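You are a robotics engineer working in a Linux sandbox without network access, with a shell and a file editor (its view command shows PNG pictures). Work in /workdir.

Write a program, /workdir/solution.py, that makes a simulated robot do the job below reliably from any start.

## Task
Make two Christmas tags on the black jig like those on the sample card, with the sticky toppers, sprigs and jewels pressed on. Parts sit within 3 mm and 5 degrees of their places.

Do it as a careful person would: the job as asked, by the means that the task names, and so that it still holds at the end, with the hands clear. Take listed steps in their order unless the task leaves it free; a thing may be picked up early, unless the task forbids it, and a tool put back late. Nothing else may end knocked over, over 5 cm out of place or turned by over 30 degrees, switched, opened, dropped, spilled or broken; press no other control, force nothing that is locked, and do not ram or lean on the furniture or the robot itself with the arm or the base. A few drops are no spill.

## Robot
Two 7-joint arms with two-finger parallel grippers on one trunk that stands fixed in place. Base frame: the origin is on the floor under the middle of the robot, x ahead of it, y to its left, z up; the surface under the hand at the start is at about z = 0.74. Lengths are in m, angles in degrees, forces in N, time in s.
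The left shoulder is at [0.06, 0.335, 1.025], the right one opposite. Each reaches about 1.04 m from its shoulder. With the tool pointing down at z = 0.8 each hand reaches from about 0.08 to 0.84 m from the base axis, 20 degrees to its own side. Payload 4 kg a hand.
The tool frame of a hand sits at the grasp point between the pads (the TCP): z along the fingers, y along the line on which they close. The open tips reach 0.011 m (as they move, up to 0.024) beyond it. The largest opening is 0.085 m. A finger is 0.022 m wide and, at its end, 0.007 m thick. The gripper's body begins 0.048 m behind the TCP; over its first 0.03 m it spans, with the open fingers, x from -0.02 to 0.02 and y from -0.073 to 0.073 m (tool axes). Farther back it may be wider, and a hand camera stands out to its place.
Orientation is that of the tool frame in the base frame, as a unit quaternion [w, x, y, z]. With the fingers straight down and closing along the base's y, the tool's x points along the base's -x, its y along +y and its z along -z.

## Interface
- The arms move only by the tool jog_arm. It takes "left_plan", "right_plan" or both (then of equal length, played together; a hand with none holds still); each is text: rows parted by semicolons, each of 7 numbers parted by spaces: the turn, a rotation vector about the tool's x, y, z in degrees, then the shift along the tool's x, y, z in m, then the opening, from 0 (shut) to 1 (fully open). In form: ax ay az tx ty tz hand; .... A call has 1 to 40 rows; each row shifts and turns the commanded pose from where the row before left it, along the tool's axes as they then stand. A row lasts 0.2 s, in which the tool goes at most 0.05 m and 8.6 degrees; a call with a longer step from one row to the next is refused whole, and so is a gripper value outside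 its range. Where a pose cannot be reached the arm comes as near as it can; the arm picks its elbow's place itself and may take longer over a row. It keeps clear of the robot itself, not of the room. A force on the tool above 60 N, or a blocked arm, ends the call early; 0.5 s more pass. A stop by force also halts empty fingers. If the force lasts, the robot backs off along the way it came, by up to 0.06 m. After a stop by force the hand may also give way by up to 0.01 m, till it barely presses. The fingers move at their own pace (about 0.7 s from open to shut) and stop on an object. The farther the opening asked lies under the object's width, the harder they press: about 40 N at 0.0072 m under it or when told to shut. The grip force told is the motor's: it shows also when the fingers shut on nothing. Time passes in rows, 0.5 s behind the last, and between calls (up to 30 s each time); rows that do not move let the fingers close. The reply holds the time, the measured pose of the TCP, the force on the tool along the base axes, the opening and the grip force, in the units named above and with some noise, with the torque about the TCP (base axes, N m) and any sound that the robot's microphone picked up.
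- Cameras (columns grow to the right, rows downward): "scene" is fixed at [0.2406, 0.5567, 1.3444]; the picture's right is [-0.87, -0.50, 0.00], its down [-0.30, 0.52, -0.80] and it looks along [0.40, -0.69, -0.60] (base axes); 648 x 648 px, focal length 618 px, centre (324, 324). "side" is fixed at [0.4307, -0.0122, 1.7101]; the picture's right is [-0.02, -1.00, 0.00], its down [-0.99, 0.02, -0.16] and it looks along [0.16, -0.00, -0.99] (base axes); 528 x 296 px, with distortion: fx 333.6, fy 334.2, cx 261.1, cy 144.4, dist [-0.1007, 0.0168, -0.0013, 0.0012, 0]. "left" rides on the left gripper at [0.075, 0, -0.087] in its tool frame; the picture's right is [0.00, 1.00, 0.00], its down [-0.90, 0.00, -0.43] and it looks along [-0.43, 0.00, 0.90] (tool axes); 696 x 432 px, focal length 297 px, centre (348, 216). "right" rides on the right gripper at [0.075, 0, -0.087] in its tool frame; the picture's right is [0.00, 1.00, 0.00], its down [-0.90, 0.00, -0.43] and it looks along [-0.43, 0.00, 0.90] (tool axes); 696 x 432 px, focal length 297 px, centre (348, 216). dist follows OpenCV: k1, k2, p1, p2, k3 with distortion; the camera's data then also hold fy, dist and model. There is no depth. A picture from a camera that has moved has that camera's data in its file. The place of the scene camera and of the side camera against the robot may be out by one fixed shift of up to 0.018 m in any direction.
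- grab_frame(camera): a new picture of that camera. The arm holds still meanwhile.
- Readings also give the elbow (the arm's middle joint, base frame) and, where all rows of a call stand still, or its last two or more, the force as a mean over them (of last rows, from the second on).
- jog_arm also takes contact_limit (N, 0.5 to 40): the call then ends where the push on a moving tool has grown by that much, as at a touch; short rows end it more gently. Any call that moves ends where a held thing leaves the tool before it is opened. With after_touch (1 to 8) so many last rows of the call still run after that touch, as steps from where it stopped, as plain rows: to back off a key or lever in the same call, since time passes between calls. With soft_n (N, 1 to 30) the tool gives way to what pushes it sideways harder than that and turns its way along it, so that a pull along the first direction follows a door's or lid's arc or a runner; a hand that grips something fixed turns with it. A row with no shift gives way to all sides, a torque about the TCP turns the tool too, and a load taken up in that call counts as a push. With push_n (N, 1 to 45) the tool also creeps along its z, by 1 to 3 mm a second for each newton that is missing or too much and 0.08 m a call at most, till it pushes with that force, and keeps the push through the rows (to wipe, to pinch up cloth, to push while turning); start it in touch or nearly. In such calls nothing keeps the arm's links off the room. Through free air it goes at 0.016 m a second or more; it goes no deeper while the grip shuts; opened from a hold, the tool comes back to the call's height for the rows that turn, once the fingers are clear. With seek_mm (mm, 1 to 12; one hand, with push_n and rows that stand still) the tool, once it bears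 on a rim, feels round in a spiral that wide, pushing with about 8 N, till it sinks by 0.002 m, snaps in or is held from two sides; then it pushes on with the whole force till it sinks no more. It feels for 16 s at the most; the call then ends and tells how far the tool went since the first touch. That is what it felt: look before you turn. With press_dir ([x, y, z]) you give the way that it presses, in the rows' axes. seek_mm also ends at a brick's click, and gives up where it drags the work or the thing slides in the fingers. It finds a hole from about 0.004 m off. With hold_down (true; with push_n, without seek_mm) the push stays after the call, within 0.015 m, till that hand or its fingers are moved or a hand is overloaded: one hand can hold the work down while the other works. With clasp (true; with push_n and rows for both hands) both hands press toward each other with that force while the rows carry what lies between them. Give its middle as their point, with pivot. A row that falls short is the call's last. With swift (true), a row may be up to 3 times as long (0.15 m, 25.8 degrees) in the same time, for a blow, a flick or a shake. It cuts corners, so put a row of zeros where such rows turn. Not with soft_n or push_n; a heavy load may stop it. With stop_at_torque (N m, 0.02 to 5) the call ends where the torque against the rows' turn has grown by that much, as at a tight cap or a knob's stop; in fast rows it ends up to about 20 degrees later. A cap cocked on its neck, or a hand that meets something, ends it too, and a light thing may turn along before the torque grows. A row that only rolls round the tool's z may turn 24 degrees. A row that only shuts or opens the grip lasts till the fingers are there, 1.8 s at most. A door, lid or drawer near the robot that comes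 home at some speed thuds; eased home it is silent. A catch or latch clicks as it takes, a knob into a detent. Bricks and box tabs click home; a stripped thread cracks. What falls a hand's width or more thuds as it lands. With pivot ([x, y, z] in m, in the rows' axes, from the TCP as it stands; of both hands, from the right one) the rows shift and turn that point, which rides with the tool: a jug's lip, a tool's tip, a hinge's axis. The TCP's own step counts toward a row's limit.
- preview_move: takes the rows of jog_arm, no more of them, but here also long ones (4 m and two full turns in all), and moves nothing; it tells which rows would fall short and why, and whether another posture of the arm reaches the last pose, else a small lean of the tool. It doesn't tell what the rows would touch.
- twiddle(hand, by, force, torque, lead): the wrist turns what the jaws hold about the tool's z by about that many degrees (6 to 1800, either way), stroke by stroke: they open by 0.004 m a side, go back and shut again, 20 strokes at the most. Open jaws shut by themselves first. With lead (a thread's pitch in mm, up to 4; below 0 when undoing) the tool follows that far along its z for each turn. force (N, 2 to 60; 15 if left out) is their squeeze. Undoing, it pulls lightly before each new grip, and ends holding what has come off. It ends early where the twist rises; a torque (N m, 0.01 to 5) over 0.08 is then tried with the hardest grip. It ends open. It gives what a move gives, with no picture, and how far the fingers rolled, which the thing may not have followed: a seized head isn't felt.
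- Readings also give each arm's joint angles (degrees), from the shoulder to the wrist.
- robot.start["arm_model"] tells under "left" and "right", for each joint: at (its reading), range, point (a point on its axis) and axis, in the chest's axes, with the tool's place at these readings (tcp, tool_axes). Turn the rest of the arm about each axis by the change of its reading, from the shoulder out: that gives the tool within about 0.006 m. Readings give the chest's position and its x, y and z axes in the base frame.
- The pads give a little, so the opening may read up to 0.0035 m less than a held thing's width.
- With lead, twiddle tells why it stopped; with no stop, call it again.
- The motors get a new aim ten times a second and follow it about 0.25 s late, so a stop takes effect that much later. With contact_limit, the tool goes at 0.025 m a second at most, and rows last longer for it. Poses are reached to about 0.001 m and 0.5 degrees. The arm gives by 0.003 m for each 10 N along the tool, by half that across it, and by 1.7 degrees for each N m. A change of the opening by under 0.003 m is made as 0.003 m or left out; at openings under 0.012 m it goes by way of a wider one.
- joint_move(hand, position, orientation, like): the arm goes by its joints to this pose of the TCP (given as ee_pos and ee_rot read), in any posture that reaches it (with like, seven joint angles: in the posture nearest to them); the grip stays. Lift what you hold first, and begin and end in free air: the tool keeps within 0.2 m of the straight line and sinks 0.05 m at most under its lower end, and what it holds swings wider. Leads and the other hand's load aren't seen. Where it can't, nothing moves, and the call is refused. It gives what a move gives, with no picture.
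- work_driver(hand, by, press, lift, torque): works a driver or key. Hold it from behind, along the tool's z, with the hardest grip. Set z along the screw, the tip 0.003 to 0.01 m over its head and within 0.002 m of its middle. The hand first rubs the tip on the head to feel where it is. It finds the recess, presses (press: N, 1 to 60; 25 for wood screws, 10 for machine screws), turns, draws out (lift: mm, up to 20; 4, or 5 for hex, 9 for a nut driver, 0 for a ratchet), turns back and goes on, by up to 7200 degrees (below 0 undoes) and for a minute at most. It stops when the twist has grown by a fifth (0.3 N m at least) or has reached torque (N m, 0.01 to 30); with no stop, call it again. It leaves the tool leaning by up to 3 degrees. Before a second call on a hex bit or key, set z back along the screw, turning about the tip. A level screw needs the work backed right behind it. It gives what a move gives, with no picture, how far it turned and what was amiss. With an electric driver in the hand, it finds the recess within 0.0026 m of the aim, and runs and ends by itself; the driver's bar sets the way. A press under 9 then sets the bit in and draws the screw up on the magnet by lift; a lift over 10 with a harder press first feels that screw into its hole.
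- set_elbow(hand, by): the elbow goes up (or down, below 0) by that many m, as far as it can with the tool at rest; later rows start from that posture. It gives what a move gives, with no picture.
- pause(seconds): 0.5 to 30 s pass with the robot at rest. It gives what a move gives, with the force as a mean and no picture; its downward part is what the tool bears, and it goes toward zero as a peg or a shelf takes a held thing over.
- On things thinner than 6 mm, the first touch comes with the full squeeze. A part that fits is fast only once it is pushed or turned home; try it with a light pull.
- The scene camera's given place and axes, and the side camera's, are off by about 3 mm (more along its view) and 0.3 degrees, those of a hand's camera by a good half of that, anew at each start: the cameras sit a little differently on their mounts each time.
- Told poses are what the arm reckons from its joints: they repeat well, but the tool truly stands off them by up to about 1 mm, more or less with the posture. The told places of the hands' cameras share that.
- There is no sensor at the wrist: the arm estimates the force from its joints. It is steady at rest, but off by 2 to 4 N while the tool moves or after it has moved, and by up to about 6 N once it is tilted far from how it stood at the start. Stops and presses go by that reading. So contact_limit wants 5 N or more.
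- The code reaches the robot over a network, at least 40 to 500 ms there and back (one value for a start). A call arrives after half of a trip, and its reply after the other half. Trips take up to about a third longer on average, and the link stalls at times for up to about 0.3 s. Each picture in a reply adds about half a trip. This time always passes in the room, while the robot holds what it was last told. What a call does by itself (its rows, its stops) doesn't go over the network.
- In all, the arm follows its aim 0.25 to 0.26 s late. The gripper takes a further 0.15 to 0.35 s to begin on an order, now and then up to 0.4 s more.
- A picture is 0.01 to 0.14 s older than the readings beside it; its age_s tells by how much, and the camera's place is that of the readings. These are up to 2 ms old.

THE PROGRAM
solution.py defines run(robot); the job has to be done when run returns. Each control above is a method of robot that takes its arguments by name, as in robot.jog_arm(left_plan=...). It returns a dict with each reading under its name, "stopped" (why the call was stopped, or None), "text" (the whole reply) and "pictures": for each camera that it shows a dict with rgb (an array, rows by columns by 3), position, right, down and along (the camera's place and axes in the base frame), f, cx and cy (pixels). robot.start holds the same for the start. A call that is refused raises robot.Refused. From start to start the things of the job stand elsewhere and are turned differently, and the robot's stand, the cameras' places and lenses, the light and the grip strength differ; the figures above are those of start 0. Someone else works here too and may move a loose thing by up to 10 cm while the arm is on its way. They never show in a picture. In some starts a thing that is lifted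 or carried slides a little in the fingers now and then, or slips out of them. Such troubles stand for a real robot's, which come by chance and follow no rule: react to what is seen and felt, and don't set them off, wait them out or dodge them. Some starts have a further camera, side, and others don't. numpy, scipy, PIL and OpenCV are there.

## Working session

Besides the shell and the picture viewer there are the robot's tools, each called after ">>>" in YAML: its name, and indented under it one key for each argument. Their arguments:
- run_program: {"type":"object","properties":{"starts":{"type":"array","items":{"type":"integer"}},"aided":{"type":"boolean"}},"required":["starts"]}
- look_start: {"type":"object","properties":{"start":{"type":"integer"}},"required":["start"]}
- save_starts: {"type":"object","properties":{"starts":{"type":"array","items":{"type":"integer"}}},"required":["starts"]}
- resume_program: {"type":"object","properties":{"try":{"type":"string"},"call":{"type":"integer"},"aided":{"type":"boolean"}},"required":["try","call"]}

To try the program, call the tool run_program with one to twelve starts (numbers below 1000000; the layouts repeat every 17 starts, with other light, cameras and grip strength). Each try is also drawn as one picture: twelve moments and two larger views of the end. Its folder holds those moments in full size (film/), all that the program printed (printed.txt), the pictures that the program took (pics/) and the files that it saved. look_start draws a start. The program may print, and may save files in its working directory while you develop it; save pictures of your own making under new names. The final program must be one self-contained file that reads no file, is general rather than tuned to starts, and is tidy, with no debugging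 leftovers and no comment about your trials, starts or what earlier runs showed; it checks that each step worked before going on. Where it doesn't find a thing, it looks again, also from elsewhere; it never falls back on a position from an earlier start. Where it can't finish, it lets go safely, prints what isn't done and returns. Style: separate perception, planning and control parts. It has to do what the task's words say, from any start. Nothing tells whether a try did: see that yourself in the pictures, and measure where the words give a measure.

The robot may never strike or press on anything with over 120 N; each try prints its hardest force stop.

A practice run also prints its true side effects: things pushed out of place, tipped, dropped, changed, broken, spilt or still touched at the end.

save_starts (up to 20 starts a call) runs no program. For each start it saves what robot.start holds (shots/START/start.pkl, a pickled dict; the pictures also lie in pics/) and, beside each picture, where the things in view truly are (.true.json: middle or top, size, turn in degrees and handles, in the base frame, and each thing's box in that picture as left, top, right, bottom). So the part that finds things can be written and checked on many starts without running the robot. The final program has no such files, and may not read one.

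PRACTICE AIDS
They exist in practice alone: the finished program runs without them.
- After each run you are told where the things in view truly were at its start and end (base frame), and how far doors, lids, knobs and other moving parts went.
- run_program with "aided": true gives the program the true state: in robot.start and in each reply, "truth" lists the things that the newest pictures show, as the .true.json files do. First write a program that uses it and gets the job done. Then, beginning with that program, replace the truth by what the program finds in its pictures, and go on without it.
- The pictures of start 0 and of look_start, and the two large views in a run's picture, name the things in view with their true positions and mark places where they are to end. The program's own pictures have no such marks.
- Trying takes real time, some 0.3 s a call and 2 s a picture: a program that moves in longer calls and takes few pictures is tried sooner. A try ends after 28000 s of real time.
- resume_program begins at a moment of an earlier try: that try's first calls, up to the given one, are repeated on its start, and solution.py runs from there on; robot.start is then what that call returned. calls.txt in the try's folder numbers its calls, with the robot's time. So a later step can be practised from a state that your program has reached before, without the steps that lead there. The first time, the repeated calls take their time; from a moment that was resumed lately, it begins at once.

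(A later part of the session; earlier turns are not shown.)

View /workdir/tmp/m.png

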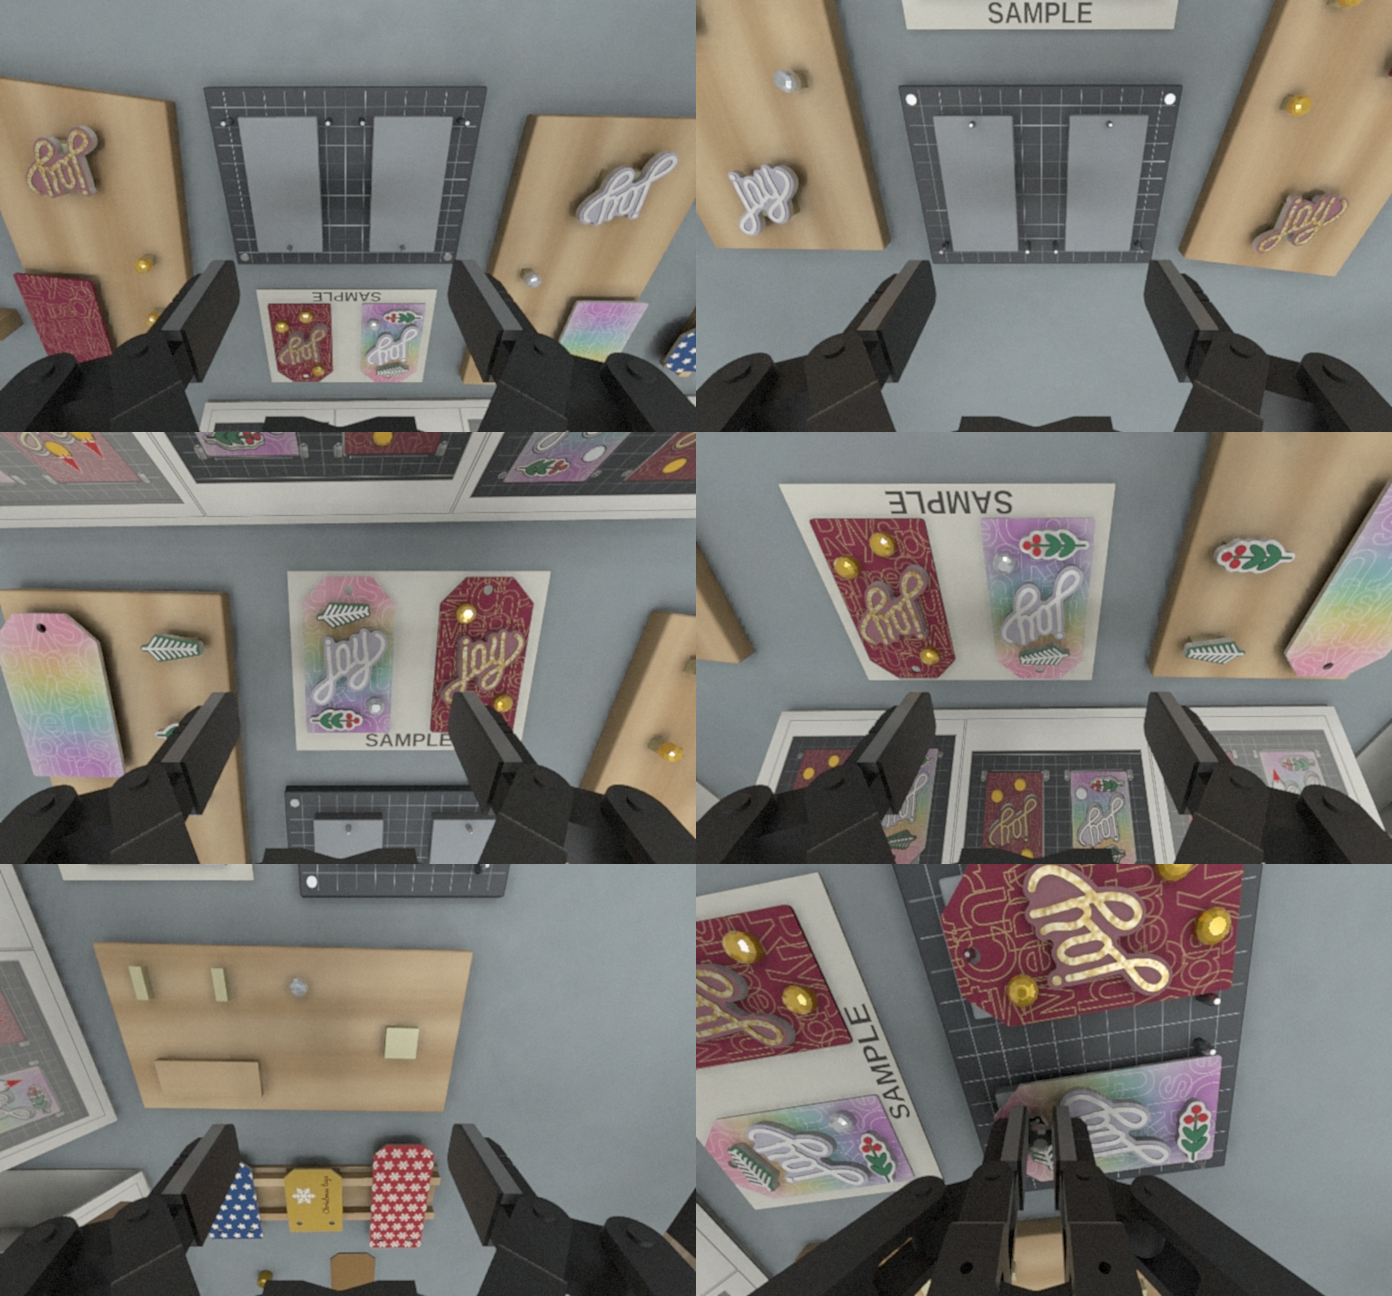

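```bash
cd /workdir && ls && cat build.sh && wc -l src/* dev.py && cat src/a_head.py src/b_perception.py
```

```text
ba.py
build.sh
dev.py
dv.py
explore_lib.py
main.py
pics
runs
shots
solution.py
src
start0
tmp
tools.py
#!/bin/bash
cd /workdir; cat src/[a-h]_*.py > main.py
cp main.py solution.py
if [ -n "$1" ]; then cat "$1" >> solution.py; fi
   98 src/a_head.py
  132 src/b_perception.py
  388 src/c_models.py
  171 src/d_planning.py
  184 src/e_control.py
  344 src/f_job.py
   72 dev.py
 1389 total
"""Make two Christmas tags on the jig, like those on the sample card.

The hand cameras find the jig, the sample and the loose parts by matching drawings of them.
The places of the trimmings are read off the sample. The tags go on the jig's pins, then the
sprigs, toppers and jewels are set on them and pressed down, as the leaflet shows.

A pose of a flat thing is [x, y, z of its underside, yaw in radians] in the base frame.
A thing's own x runs toward the tag's hole. Drawings are in mm, all else is in m.
"""
import itertools
from dataclasses import dataclass

import cv2
import numpy as np
from scipy import ndimage
from scipy.interpolate import CubicSpline
from scipy.spatial import cKDTree
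from scipy.spatial.transform import Rotation

MM = 0.001
UP = np.array([0.0, 0.0, 1.0])

# The arms and grippers.
SHOULDER = np.array([0.06, 0.335, 1.025])
WRIST_TO_TCP = 0.3095
WRIST_REACH = 0.721
ELBOW_OUT = [-45, 28, -62, 98, 25, 75, 125]
ARM_GIVE = 0.35 * MM  # for each newton along the tool
SQUEEZE = 4.5 * MM
MAX_OPENING = 85 * MM
FINGER_HALF_WIDTH = 11 * MM
FINGER_THICKNESS = 7.5 * MM

# Each hand's heights are shifted so that the table lies at TABLE. The others count from there.
TABLE = 0.74
CARD_TOP = 2 * MM
PAD_TOP = 16 * MM
PEDESTAL_TOP = 22 * MM

# The jig: two pads, each with a pin for the tag's hole and two guide pins (x, y, radius).
PAD_OFFSET = 43 * MM
PAD_PINS = MM * np.array([(45, 0, 2.3), (-47, 32.2, 2.5), (-47, -32.2, 2.5)])

PLACE_TOLERANCE = 3 * MM
TURN_TOLERANCE = np.radians(5)


class Trouble(Exception):
    """A step did not work."""


# --------------------------------------------------------------------------------------
# Geometry
# --------------------------------------------------------------------------------------

def wrap(angle):
    return (angle + np.pi) % (2 * np.pi) - np.pi


def turn(yaw):
    cos, sin = np.cos(yaw), np.sin(yaw)
    return np.array([[cos, -sin, 0], [sin, cos, 0], [0, 0, 1]])


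def compose(frame, local):
    """The pose that lies at local within frame."""
    return np.r_[frame[:3] + turn(frame[3]) @ np.asarray(local[:3], float), wrap(frame[3] + local[3])]


def relative(frame, pose):
    """Where pose lies within frame."""
    return np.r_[turn(-frame[3]) @ (pose[:3] - frame[:3]), wrap(pose[3] - frame[3])]


def inverse(pose):
    return relative(pose, np.zeros(4))


def spread(poses, points):
    """Points (n, 3) of a thing, for each of its poses (k, 4), in the base frame: (k, n, 3)."""
    poses = np.atleast_2d(poses)[:, None, :]
    cos, sin = np.cos(poses[..., 3]), np.sin(poses[..., 3])
    x, y, z = points.T
    return np.stack([poses[..., 0] + cos * x - sin * y, poses[..., 1] + sin * x + cos * y,
                     poses[..., 2] + z], axis=-1)


def apart(first, second):
    """Horizontal distance between two poses or points."""
    return float(np.hypot(first[0] - second[0], first[1] - second[1]))


def tip_reach(opening):
    """How far the fingertips stand out beyond the TCP."""
    return MM * np.interp(opening / MM, [0, 12, 22, 35, 50, 58, 70, 85],
                          [24.0, 24.2, 23.9, 23.2, 21.0, 19.4, 16.3, 10.7])


# --------------------------------------------------------------------------------------
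# Perception: pictures
# --------------------------------------------------------------------------------------

class View:
    """A picture from a hand camera that can be read at points in space."""

    def __init__(self, picture, tool, opening, mount_error):
        """tool is the TCP's place and axes; mount_error is the camera's offset from its told place, in tool axes."""
        self.tool = tool
        self.axes = np.array([picture["right"], picture["down"], picture["along"]], float)
        self.told_origin = np.array(picture["position"], float)
        self.mount_error = mount_error
        self.focal = picture["f"]
        self.centre = np.array([picture["cx"], picture["cy"]]) - 0.5
        rgb = cv2.GaussianBlur(picture["rgb"].astype(np.float32), (0, 0), 0.6)
        self.image = np.dstack([rgb, self._past_the_gripper(rgb.shape[:2], opening)])

    @property
    def origin(self):
        return self.told_origin + self.tool[1] @ self.mount_error

    def _pixels(self, points):
        local = (points - self.origin) @ self.axes.T
        return local[..., :2] / np.maximum(local[..., 2:], 1e-3) * self.focal + self.centre

    def _past_the_gripper(self, shape, opening):
        """1 where the picture shows the room, 0 where it shows the gripper."""
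        gap, tip = opening / 2 - 0.5 * MM, tip_reach(opening)
        blocks = [((-0.02, 0.02), (-0.04, 0.04), (-0.07, -0.055))]
        for side in (-1, 1):
            blocks += [((-0.0115, 0.0115), (side * gap, side * (gap + 0.009)), (tip - 0.04, tip)),
                       ((-0.009, 0.009), (side * gap, side * (gap + 0.015)), (tip - 0.04, tip - 0.006)),
                       ((-0.015, 0.016), (side * (gap + 0.001), side * (gap + 0.018)), (-0.06, tip - 0.036)),
                       ((-0.02, 0.021), (side * (gap + 0.002), side * (gap + 0.036)), (-0.06, tip - 0.049))]
        mask = np.ones(shape, np.float32)
        for block in blocks:
            corners = np.array(list(itertools.product(*block))) @ self.tool[1].T + self.tool[0]
            cv2.fillConvexPoly(mask, cv2.convexHull(self._pixels(corners).round().astype(np.int32)), 0)
        return mask

    def read(self, points):
        """Colours at an array of points (rows, columns, 3), and which of them are in sight."""
        pixels = self._pixels(points).astype(np.float32)
        values = cv2.remap(self.image, pixels[..., 0], pixels[..., 1], cv2.INTER_LINEAR)
        return values[..., :3], values[..., 3] > 0.99

    def from_above(self, middle, radius, z, step):
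        """The level z round middle as a map: its points, colours and which are in sight."""
        ticks = np.arange(-radius, radius, step)
        x, y = np.meshgrid(middle[0] + ticks, middle[1] + ticks, indexing="ij")
        points = np.dstack([x, y, np.full_like(x, z)])
        return (points, *self.read(points))


def chroma(rgb):
    """Colour without brightness."""
    return (rgb + 4) / (rgb + 4).sum(axis=-1, keepdims=True)


def contrast(first, second):
    """How much two colours differ: 0 for not at all, toward 1 for a strong edge."""
    step = np.linalg.norm(first - second, axis=-1) / ((first + second).mean(axis=-1) / 2 + 40)
    return step / (step + 0.25)


def colour_contrast(first, second):
    """Like contrast, but a change of hue counts for much more than one of brightness."""
    hue = np.linalg.norm(chroma(first) - chroma(second), axis=-1) / 0.04
    brightness = np.log((first.sum(axis=-1) + 30) / (second.sum(axis=-1) + 30)) / 0.35
    step = np.hypot(hue, brightness)
    return step / (step + 1.5)


def weighted_mean(values, weights):
    return (values * weights).sum(axis=1) / np.maximum(weights.sum(axis=1), 1e-6)


class Drawing:
    """A small top view of a thing, in mm about its middle."""
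    STEP = 0.125

    def __init__(self, half_size):
        self.half = int(half_size / self.STEP)
        self.rgb = np.zeros((2 * self.half + 1, 2 * self.half + 1, 3), np.uint8)

    @property
    def mask(self):
        return self.rgb.any(axis=2)

    def _cells(self, points):
        return (np.array(points, float)[:, ::-1] / self.STEP + self.half).round().astype(np.int32)

    def polygon(self, colour, corners):
        cv2.fillPoly(self.rgb, [self._cells(corners)], colour)

    def box(self, colour, x, y, half_x, half_y):
        self.polygon(colour, [(x + a * half_x, y + b * half_y) for a, b in ((1, 1), (1, -1), (-1, -1), (-1, 1))])

    def stroke(self, colour, width, points):
        """A smooth line through points; a single point gives a dot."""
        points = np.array(points, float)
        if len(points) > 2:
            along = np.r_[0, np.cumsum(np.linalg.norm(np.diff(points, axis=0), axis=1) ** 0.5)]
            points = CubicSpline(along, points, bc_type="natural")(np.linspace(0, along[-1], 200))
        cells = self._cells(np.vstack([points, points[-1:]]))
        cv2.polylines(self.rgb, [cells], False, colour, int(width / self.STEP))

    def backing(self, colour, border, rounding=2.0):
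        """Lay a sheet under what is drawn, cut out with this border."""
        grown = ndimage.distance_transform_edt(~self.mask) * self.STEP < border + rounding
        sheet = ndimage.distance_transform_edt(ndimage.binary_fill_holes(grown)) * self.STEP > rounding
        self.rgb[sheet & ~self.mask] = colour

    def outline(self):
        """Points along the outer edge, in m."""
        contours, _ = cv2.findContours(self.mask.astype(np.uint8), cv2.RETR_EXTERNAL, cv2.CHAIN_APPROX_NONE)
        return (max(contours, key=len)[::4, 0, ::-1] - self.half) * self.STEP * MM

    def render(self, step, yaw=0.0):
        """Colours and mask on a grid of this step (m), for the thing turned by yaw."""
        shrink = self.STEP * MM / step
        size = 2 * int(self.half * shrink / 2) * 2 + 1
        layers = np.dstack([self.rgb, self.mask]).astype(np.float32)
        layers = cv2.resize(layers, (2 * size, 2 * size), interpolation=cv2.INTER_AREA)
        scale = shrink * len(self.rgb) / (2 * size)
        matrix = cv2.getRotationMatrix2D((size - 0.5, size - 0.5), np.degrees(yaw), scale)
        matrix[:, 2] += (size - 1) / 2 - (size - 0.5)
        layers = cv2.warpAffine(layers, matrix, (size, size))
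        return layers[..., :3] / np.maximum(layers[..., 3:], 1e-3), layers[..., 3] > 0.8
```

```bash
cd /workdir && cat src/c_models.py
```

```text
# --------------------------------------------------------------------------------------
# Perception: how things look, and where they lie
# --------------------------------------------------------------------------------------

# Qualities of a match from which on it is trusted, or worth a closer look.
SURE, LIKELY = 0.55, 0.38


class Shape:
    """A flat thing. Subclasses say how well poses of it fit a picture."""
    symmetry = 1
    map_step = 0.7 * MM

    def __init__(self, name, drawing, height):
        self.name, self.drawing, self.height = name, drawing, height
        self.outline = drawing.outline()
        self.radius = np.linalg.norm(self.outline, axis=1).max()
        inside = (np.argwhere(drawing.mask[::16, ::16]) * 16 - drawing.half) * drawing.STEP * MM
        self.cover = np.pad(np.vstack([self.outline, inside]), ((0, 0), (0, 1)))

    def score(self, view, poses, blur):
        """For each pose a measure to maximise; blur (m) widens its peak."""
        raise NotImplementedError

    def quality(self, view, pose):
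        """From 0 to 1: how surely the thing is seen at this pose."""
        raise NotImplementedError

    def features(self, rgb):
        return rgb

    def template(self, yaw):
        return self.drawing.render(self.map_step, yaw)

    def likeness(self, rgb, seen, yaws):
        """For each cell of a map, how like the thing it looks, and at which yaw."""
        image = self.features(rgb).astype(np.float32)
        image[~seen] = image[seen].mean(axis=0)
        maps = []
        for yaw in yaws:
            colours, mask = self.template(yaw)
            padded = cv2.copyMakeBorder(image, *[len(mask) // 2] * 4, cv2.BORDER_REPLICATE)
            match = cv2.matchTemplate(padded, self.features(colours).astype(np.float32),
                                      cv2.TM_CCOEFF_NORMED, mask=mask.astype(np.uint8))
            maps.append(np.where(np.abs(match) <= 1, match, 0))
        return np.max(maps, axis=0), np.asarray(yaws)[np.argmax(maps, axis=0)]


class Printed(Shape):
    """A thing known by the picture on its face."""

    def __init__(self, name, drawing, height, face):
        super().__init__(name, drawing, height)
        step = np.sqrt(drawing.mask.sum() / 1400) * drawing.STEP * MM
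        colours, mask = drawing.render(step)
        cells = np.argwhere(mask) - len(mask) // 2
        self.points = np.c_[cells * step, np.full(len(cells), face)]
        self.colours = colours[mask]

    def score(self, view, poses, blur=0):
        rgb, seen = view.read(spread(poses, self.points))
        weights = seen[..., None].astype(np.float32)
        found, wanted = ((c - weighted_mean(c, weights)[:, None]) * weights for c in (rgb, self.colours[None]))
        norm = np.sqrt((found ** 2).sum(axis=(1, 2)) * (wanted ** 2).sum(axis=(1, 2)))
        return (found * wanted).sum(axis=(1, 2)) / (norm + 1) * np.minimum(seen.mean(axis=1) / 0.45, 1)

    def quality(self, view, pose):
        rgb, seen = view.read(spread(pose, self.points))
        if not seen.any():
            return 0.0
        off_colour = np.linalg.norm(chroma(rgb[seen].mean(axis=0)) - chroma(self.colours[seen[0]].mean(axis=0)))
        return float(self.score(view, pose)[0] - 6 * max(off_colour - 0.08, 0))


class Edged(Shape):
    """A thing known by its edges: rows of x, y, z, the outward normal's x and y, and the
    depth of a wall under the edge that looks like the top."""
    least_seen = 0.3

    def __init__(self, name, drawing, height, edges):
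        super().__init__(name, drawing, height)
        self.edges = edges

    def edge(self, inner, outer):
        return contrast(inner, outer)

    def _strength(self, view, poses, width, shift=0.0):
        """Contrast across each edge, moved outward by shift, and whether it is in sight."""
        points = spread(poses, self.edges[:, :3])
        normals = spread(poses, self.edges[:, :3] + np.pad(self.edges[:, 3:5], ((0, 0), (0, 1)))) - points
        faces_camera = ((view.origin - points) * normals).sum(axis=-1) > 0
        points[..., 2] -= faces_camera * self.edges[:, 5]
        return self._across(view, points + shift * normals, width * normals)

    def _across(self, view, points, steps):
        inner, inner_seen = view.read(points - steps)
        outer, outer_seen = view.read(points + steps)
        return self.edge(inner, outer), inner_seen & outer_seen

    def score(self, view, poses, blur):
        width = max(blur, np.linalg.norm(view.origin - np.atleast_2d(poses)[0, :3]) / view.focal)
        strength, seen = self._strength(view, poses, width)
        return weighted_mean(strength, seen) * np.minimum(seen.mean(axis=1) / self.least_seen, 1)

    def quality(self, view, pose):
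        """The share of the edges that are stronger than what lies just beside them."""
        width = 1.2 * np.linalg.norm(view.origin - pose[:3]) / view.focal
        strength, seen = self._strength(view, pose, width)
        beside = np.maximum(*(self._strength(view, pose, width, side * 3 * width)[0] for side in (-1, 1)))
        sharp = (strength > beside) & (strength > 0.2)
        return float(weighted_mean(sharp, seen)[0] * min(seen.mean() / self.least_seen, 1))


class Tag(Edged):
    map_step = 1.5 * MM

    def features(self, rgb):
        return chroma(rgb)

    def edge(self, inner, outer):
        return colour_contrast(inner, outer)

    def template(self, yaw):
        """The tag within a neutral border."""
        colours, mask = super().template(yaw)
        colours[~mask] = 100
        return colours, ndimage.binary_dilation(mask, iterations=4)

    def quality(self, view, pose):
        colours, mask = self.drawing.render(4 * MM)
        cells = np.argwhere(mask) - len(mask) // 2
        rgb, seen = view.read(spread(pose, np.c_[cells * 4 * MM, np.full(len(cells), self.height)]))
        alike = np.linalg.norm(chroma(rgb) - chroma(colours[mask]), axis=-1) < 0.17
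        return super().quality(view, pose) * min(weighted_mean(alike, seen)[0] / 0.5, 1)


class Jewel(Edged):
    """A round faceted stone, known by its colour and by the rim of its crown."""
    symmetry = 10
    least_seen = 0.45
    map_step = 0.6 * MM
    RADIUS, WALL, HEIGHT = 6.0 * MM, 3.3 * MM, 6.5 * MM
    PROFILE = np.array([(RADIUS, 0), (RADIUS, WALL), (4.6 * MM, 5.3 * MM), (2.85 * MM, HEIGHT)])

    def __init__(self, name, colour, colour_range, mirrors):
        drawing = Drawing(8)
        drawing.stroke(colour, 2 * self.RADIUS / MM, [(0, 0)])
        super().__init__(name, drawing, self.HEIGHT, circle_edges((0, 0), self.RADIUS, self.WALL, 64))
        self.tint, self.colour_range = chroma(np.array(colour, float)), colour_range
        self.profile = self.PROFILE[1:] if mirrors else self.PROFILE  # a mirroring wall looks like the ground

    def _has_colour(self, rgb):
        """From 0 to 1."""
        return 1 / (1 + (np.linalg.norm(chroma(rgb) - self.tint, axis=-1) / self.colour_range) ** 4)

    def edge(self, inner, outer):
        """Facets differ in brightness alone, so edges within the stone's colour count for little."""
        return colour_contrast(inner, outer) * self._has_colour(inner) * (1 - 0.5 * self._has_colour(outer))

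    def _strength(self, view, poses, width, shift=0.0):
        """Like Edged's, along the outline that the stone has from this camera."""
        places = np.atleast_2d(poses)[:, None, :3]
        ray = places[0, 0] - view.origin
        normals = np.pad(self.edges[:, 3:5], ((0, 0), (0, 1)))
        spans = self.profile[:, 0] - np.outer(normals @ ray / ray[2], self.profile[:, 1])
        radius, z = self.profile[np.argmax(spans, axis=1)].T
        return self._across(view, places + (radius[:, None] + shift) * normals + z[:, None] * UP, width * normals)

    def likeness(self, rgb, seen, yaws):
        ring = np.zeros(seen.shape, np.float32)
        reach = self.RADIUS / self.map_step

        def shifted(image, offset):
            return cv2.warpAffine(image, np.c_[np.eye(2), -offset[::-1]], seen.shape[::-1])

        for normal in self.edges[::4, 3:5]:
            ring += self.edge(shifted(rgb, normal * (reach - 3)), shifted(rgb, normal * (reach + 3))) / 16
        disc = self.drawing.render(self.map_step)[1].astype(np.float32)
        coloured = cv2.filter2D(self._has_colour(rgb) * seen, -1, disc / disc.sum())
        return 2 * ring * np.minimum(coloured / 0.6, 1), np.full(seen.shape, yaws[len(yaws) // 2])

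    def quality(self, view, pose):
        crown = np.vstack([circle_edges((0, 0), r * MM, 5 * MM, 8 * r)[:, :3] for r in (1, 2, 3, 4)])
        rgb, seen = view.read(spread(pose, crown))
        return super().quality(view, pose) * min(weighted_mean(self._has_colour(rgb), seen)[0] / 0.5, 1)


def circle_edges(middle, radius, z, count):
    angles = np.arange(count) * 2 * np.pi / count
    normals = np.c_[np.cos(angles), np.sin(angles)]
    return np.c_[middle + radius * normals, np.full(count, z), normals, np.zeros(count)]


def polygon_edges(corners, z, wall):
    """Edge samples along a polygon (mm, anticlockwise), leaving out its rounded corners."""
    corners, rows = np.array(corners, float) * MM, []
    for start, end in zip(corners, np.roll(corners, -1, axis=0)):
        length = np.linalg.norm(end - start)
        along = (end - start) / length
        rows += [[*(start + s * along), z, along[1], -along[0], wall]
                 for s in np.linspace(2.5 * MM, length - 2.5 * MM, int(length / MM))]
    return np.array(rows)


def rectangle(y, half_x, half_y):
    return [(half_x, y - half_y), (half_x, y + half_y), (-half_x, y + half_y), (-half_x, y - half_y)]


TAG_CORNERS = [(53, -14), (53, 14), (37.5, 29), (-53, 29), (-53, -29), (37.5, -29)]
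BURGUNDY = [(110, 28, 42)]
RAINBOW = [(175, 115, 162), (152, 110, 147), (122, 102, 127), (104, 117, 126), (105, 139, 129), (122, 153, 109),
           (163, 163, 95), (179, 146, 92), (182, 133, 107), (180, 117, 119), (195, 125, 134)]
JOY_SCRIPT = [
    [(13.9, 12.6), (4.1, 12.1), (-10.0, 11.1), (-19.8, 13.6), (-23.0, 18.6), (-19.5, 21.6), (-13.6, 18.4),
     (-8.9, 12.6), (-1.6, 4.4)],
    [(-2.1, 3.7), (-1.4, 5.0), (13.5, 6.0), (14.8, 2.1), (6.7, 0.0), (-0.1, 0.5), (-2.3, 2.5)],
    [(1.6, -1.3), (4.9, -4.8)],
    [(19.6, -3.8), (16.2, -4.5), (7.7, -4.4), (4.4, -8.0), (7.8, -11.3)],
    [(23.2, -9.8), (17.2, -9.9), (3.4, -11.7), (-9.5, -9.7), (-12.8, -4.6), (-8.5, -1.9), (-1.4, -7.4),
     (1.3, -10.9), (13.2, -20.8), (20.4, -20.3), (22.2, -17.7)]]


def draw_tag(drawing, bands, x=0, y=0):
    """A tag whose colour runs through the bands from its foot to its hole."""
    blank = Drawing(drawing.half * drawing.STEP)
    blank.polygon((1, 1, 1), np.add(TAG_CORNERS, (x, y)))
    rows, columns = np.nonzero(blank.mask)
    along = (rows - drawing.half) * drawing.STEP - x
    for channel, values in enumerate(np.transpose(bands)):
        drawing.rgb[rows, columns, channel] = np.interp(along, np.linspace(-50, 50, len(bands)), values)


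def make_tag(name, bands):
    drawing = Drawing(70)
    draw_tag(drawing, bands)
    hole = circle_edges((PAD_PINS[0, 0], 0), 2.85 * MM, 2 * MM, 16)
    return Tag(name, drawing, 2 * MM, np.vstack([polygon_edges(TAG_CORNERS, 2 * MM, 2 * MM), hole]))


def make_topper(name, script, sheet, scale):
    drawing = Drawing(36)
    drawing.stroke(script, 3.4 * scale, [(17.7 * scale, 12.8 * scale)])
    for line in JOY_SCRIPT:
        drawing.stroke(script, 2.3 * scale, np.multiply(line, scale))
    drawing.backing(sheet, 1.6)
    return Printed(name, drawing, 5.4 * MM, 5.4 * MM)


def make_berry_sprig():
    drawing, green, red = Drawing(22), (40, 100, 60), (170, 25, 32)
    drawing.stroke(green, 1.2, [(0, 15.6), (0, -11.5)])
    for side in (-1, 1):
        drawing.stroke(green, 4.0, [(1.4 * side, 8.7), (4.2 * side, 4.6)])
        drawing.stroke(green, 3.9, [(1.3 * side, 1.6), (3.9 * side, -2.7)])
        drawing.stroke(red, 4.9, [(3.2 * side, -8.9)])
    drawing.stroke(red, 4.9, [(0, -13.9)])
    drawing.backing((200, 198, 188), 1.5)
    return Printed("berry sprig", drawing, 5.0 * MM, 4.6 * MM)


def make_fir_sprig():
    drawing, white = Drawing(22), (200, 198, 188)
    drawing.stroke(white, 1.25, [(0, 14.8), (0, -14.2)])
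    for k, side in itertools.product(range(8), (-1, 1)):
        drawing.stroke(white, 1.25, [(0, 11.5 - 3.49 * k), ((6.2 - 0.6 * k) * side, 6.9 - 3.1 * k)])
    drawing.backing((25, 68, 40), 1.1)
    return Printed("fir sprig", drawing, 5.0 * MM, 5.0 * MM)


def make_jig():
    drawing, plate, pads = Drawing(125), rectangle(0, 66, 89), [rectangle(y, 50, 25) for y in (-43, 43)]
    drawing.polygon((110, 120, 122), rectangle(0, 74, 97))
    drawing.polygon((48, 50, 54), plate)
    for pad in pads:
        drawing.polygon((125, 126, 134), pad)
    edges = [polygon_edges(plate, 8.2 * MM, 8.2 * MM)[::2]] + [polygon_edges(pad, PAD_TOP, 0) for pad in pads]
    jig = Edged("jig", drawing, PAD_TOP, np.vstack(edges))
    jig.map_step = 2 * MM
    return jig


def make_sample_card():
    drawing, card = Drawing(115), rectangle(0, 62, 80)
    drawing.polygon((110, 120, 122), rectangle(0, 70, 88))
    drawing.polygon((200, 198, 186), card)
    draw_tag(drawing, RAINBOW, 6, 43)
    draw_tag(drawing, BURGUNDY, 6, -43)
    shape = Edged("sample card", drawing, CARD_TOP, polygon_edges(card, CARD_TOP, 0))
    shape.map_step = 2 * MM
    return shape


JIG = make_jig()
SAMPLE_CARD = make_sample_card()
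RAINBOW_TAG = make_tag("rainbow tag", RAINBOW)
BURGUNDY_TAG = make_tag("burgundy tag", BURGUNDY)
WHITE_TOPPER = make_topper("white topper", (220, 216, 205), (148, 142, 154), 1.0)
GOLD_TOPPER = make_topper("gold topper", (185, 155, 90), (110, 62, 72), 0.985)
BERRY_SPRIG = make_berry_sprig()
FIR_SPRIG = make_fir_sprig()
SILVER_JEWEL = Jewel("silver jewel", (150, 150, 152), 0.06, mirrors=True)
GOLD_JEWEL = Jewel("gold jewel", (180, 130, 24), 0.11, mirrors=False)


def refine(shape, views, pose, start=0.8 * MM, free_height=False):
    """Climb from pose to the best fit of the shape in all the views."""
    ray = pose[:3] - np.mean([view.origin for view in views], axis=0)
    moves = [[1, 0, 0, 0], [0, 1, 0, 0]]
    if shape.symmetry == 1:
        moves.append([0, 0, 0, 1 / shape.radius])
    if free_height:
        moves.append([*(2 * ray / ray[2]), 0])
    moves = np.array(list(itertools.product((0, -1, 1), repeat=len(moves)))) @ np.array(moves)
    step = start
    while step > 0.04 * MM:
        for _ in range(8):
            poses = pose + step * moves
            best = np.argmax(sum(shape.score(view, poses, step) for view in views))
            pose = poses[best]
            if best == 0:
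                break
        step /= 2
    return pose


def track(shape, view, guess, reach=6 * MM, swing=np.radians(12)):
    """The best pose of the shape near a guess, and its quality."""
    step = 1 * MM if shape.radius < 40 * MM else 1.5 * MM
    shifts = step * np.arange(-int(reach / step), int(reach / step) + 1)
    count = int(swing * shape.radius / step / 1.5) if shape.symmetry == 1 else 0
    turns = swing * np.arange(-count, count + 1) / max(count, 1)
    poses = guess + np.array(list(itertools.product(shifts, shifts, [0], turns)))
    scores = np.concatenate([shape.score(view, poses[i:i + 200], step) for i in range(0, len(poses), 200)])
    pose = refine(shape, [view], poses[np.argmax(scores)], step / 2)
    return pose, shape.quality(view, pose)


def search(shape, view, middle, radius, yaw_range=np.radians(24), count=3):
    """Poses of the shape at the height of middle and within radius of it, with their
    qualities, best first."""
    points, rgb, seen = view.from_above(middle, radius + shape.radius, middle[2] + 0.7 * shape.height, shape.map_step)
    if seen.mean() < 0.01:
        return []
    steps = int(np.ceil(yaw_range / np.radians(8)))
    likeness, yaws = shape.likeness(rgb, seen, middle[3] + yaw_range * np.arange(-steps, steps + 1) / max(steps, 1))
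    likeness[~seen | (np.linalg.norm(points[..., :2] - middle[:2], axis=-1) > radius)] = 0
    peaks = np.argwhere((likeness == ndimage.maximum_filter(likeness, int(1.5 * shape.radius / shape.map_step)))
                        & (likeness > 0.25))
    found = []
    for cell in sorted(map(tuple, peaks), key=lambda cell: -likeness[cell])[:count]:
        pose = refine(shape, [view], np.r_[points[cell][:2], middle[2], yaws[cell]], 2 * shape.map_step)
        found.append((pose, shape.quality(view, pose)))
    return sorted(found, key=lambda item: -item[1])


def along_sight(view, shape, pose, z):
    """The pose at height z in which the shape would be seen where it is seen at pose."""
    ray = pose[:3] + 0.7 * shape.height * UP - view.origin
    return pose + np.r_[ray * (z - pose[2]) / ray[2], 0]


def triangulate(shape, sightings):
    """The pose, height included, of a shape seen as (view, pose) from two or more places."""
    lift = 0.7 * shape.height * UP
    rays = [pose[:3] + lift - view.origin for view, pose in sightings]
    flatten = [np.eye(3) - np.outer(ray, ray) / (ray @ ray) for ray in rays]
    meeting = np.linalg.solve(sum(flatten), sum(m @ view.origin for m, (view, _) in zip(flatten, sightings)))
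    start = np.r_[meeting - lift, sightings[-1][1][3]]
    return refine(shape, [view for view, _ in sightings], start, 0.4 * MM, free_height=True)


def agreed_poses(shape, views, middle, radius, count):
    """The count poses near middle that most of the views bear out, or none."""
    poses = []
    for view in views:
        for pose, _ in search(shape, view, middle, radius, count=count + 2):
            if all(apart(pose, other) > shape.radius / 2 for other in poses):
                poses.append(refine(shape, views, pose))
    rated = sorted(((sorted(shape.quality(view, pose) for view in views)[-2], k) for k, pose in enumerate(poses)), reverse=True)
    best = [poses[k] for quality, k in rated[:count] if quality > SURE]
    return best if len(best) == count else []


def lies_on(card, pose):
    """Whether pose is over the sample card."""
    return bool(np.all(np.abs(relative(card, pose)[:2]) < SAMPLE_CARD.outline.max(axis=0) - 8 * MM))
```

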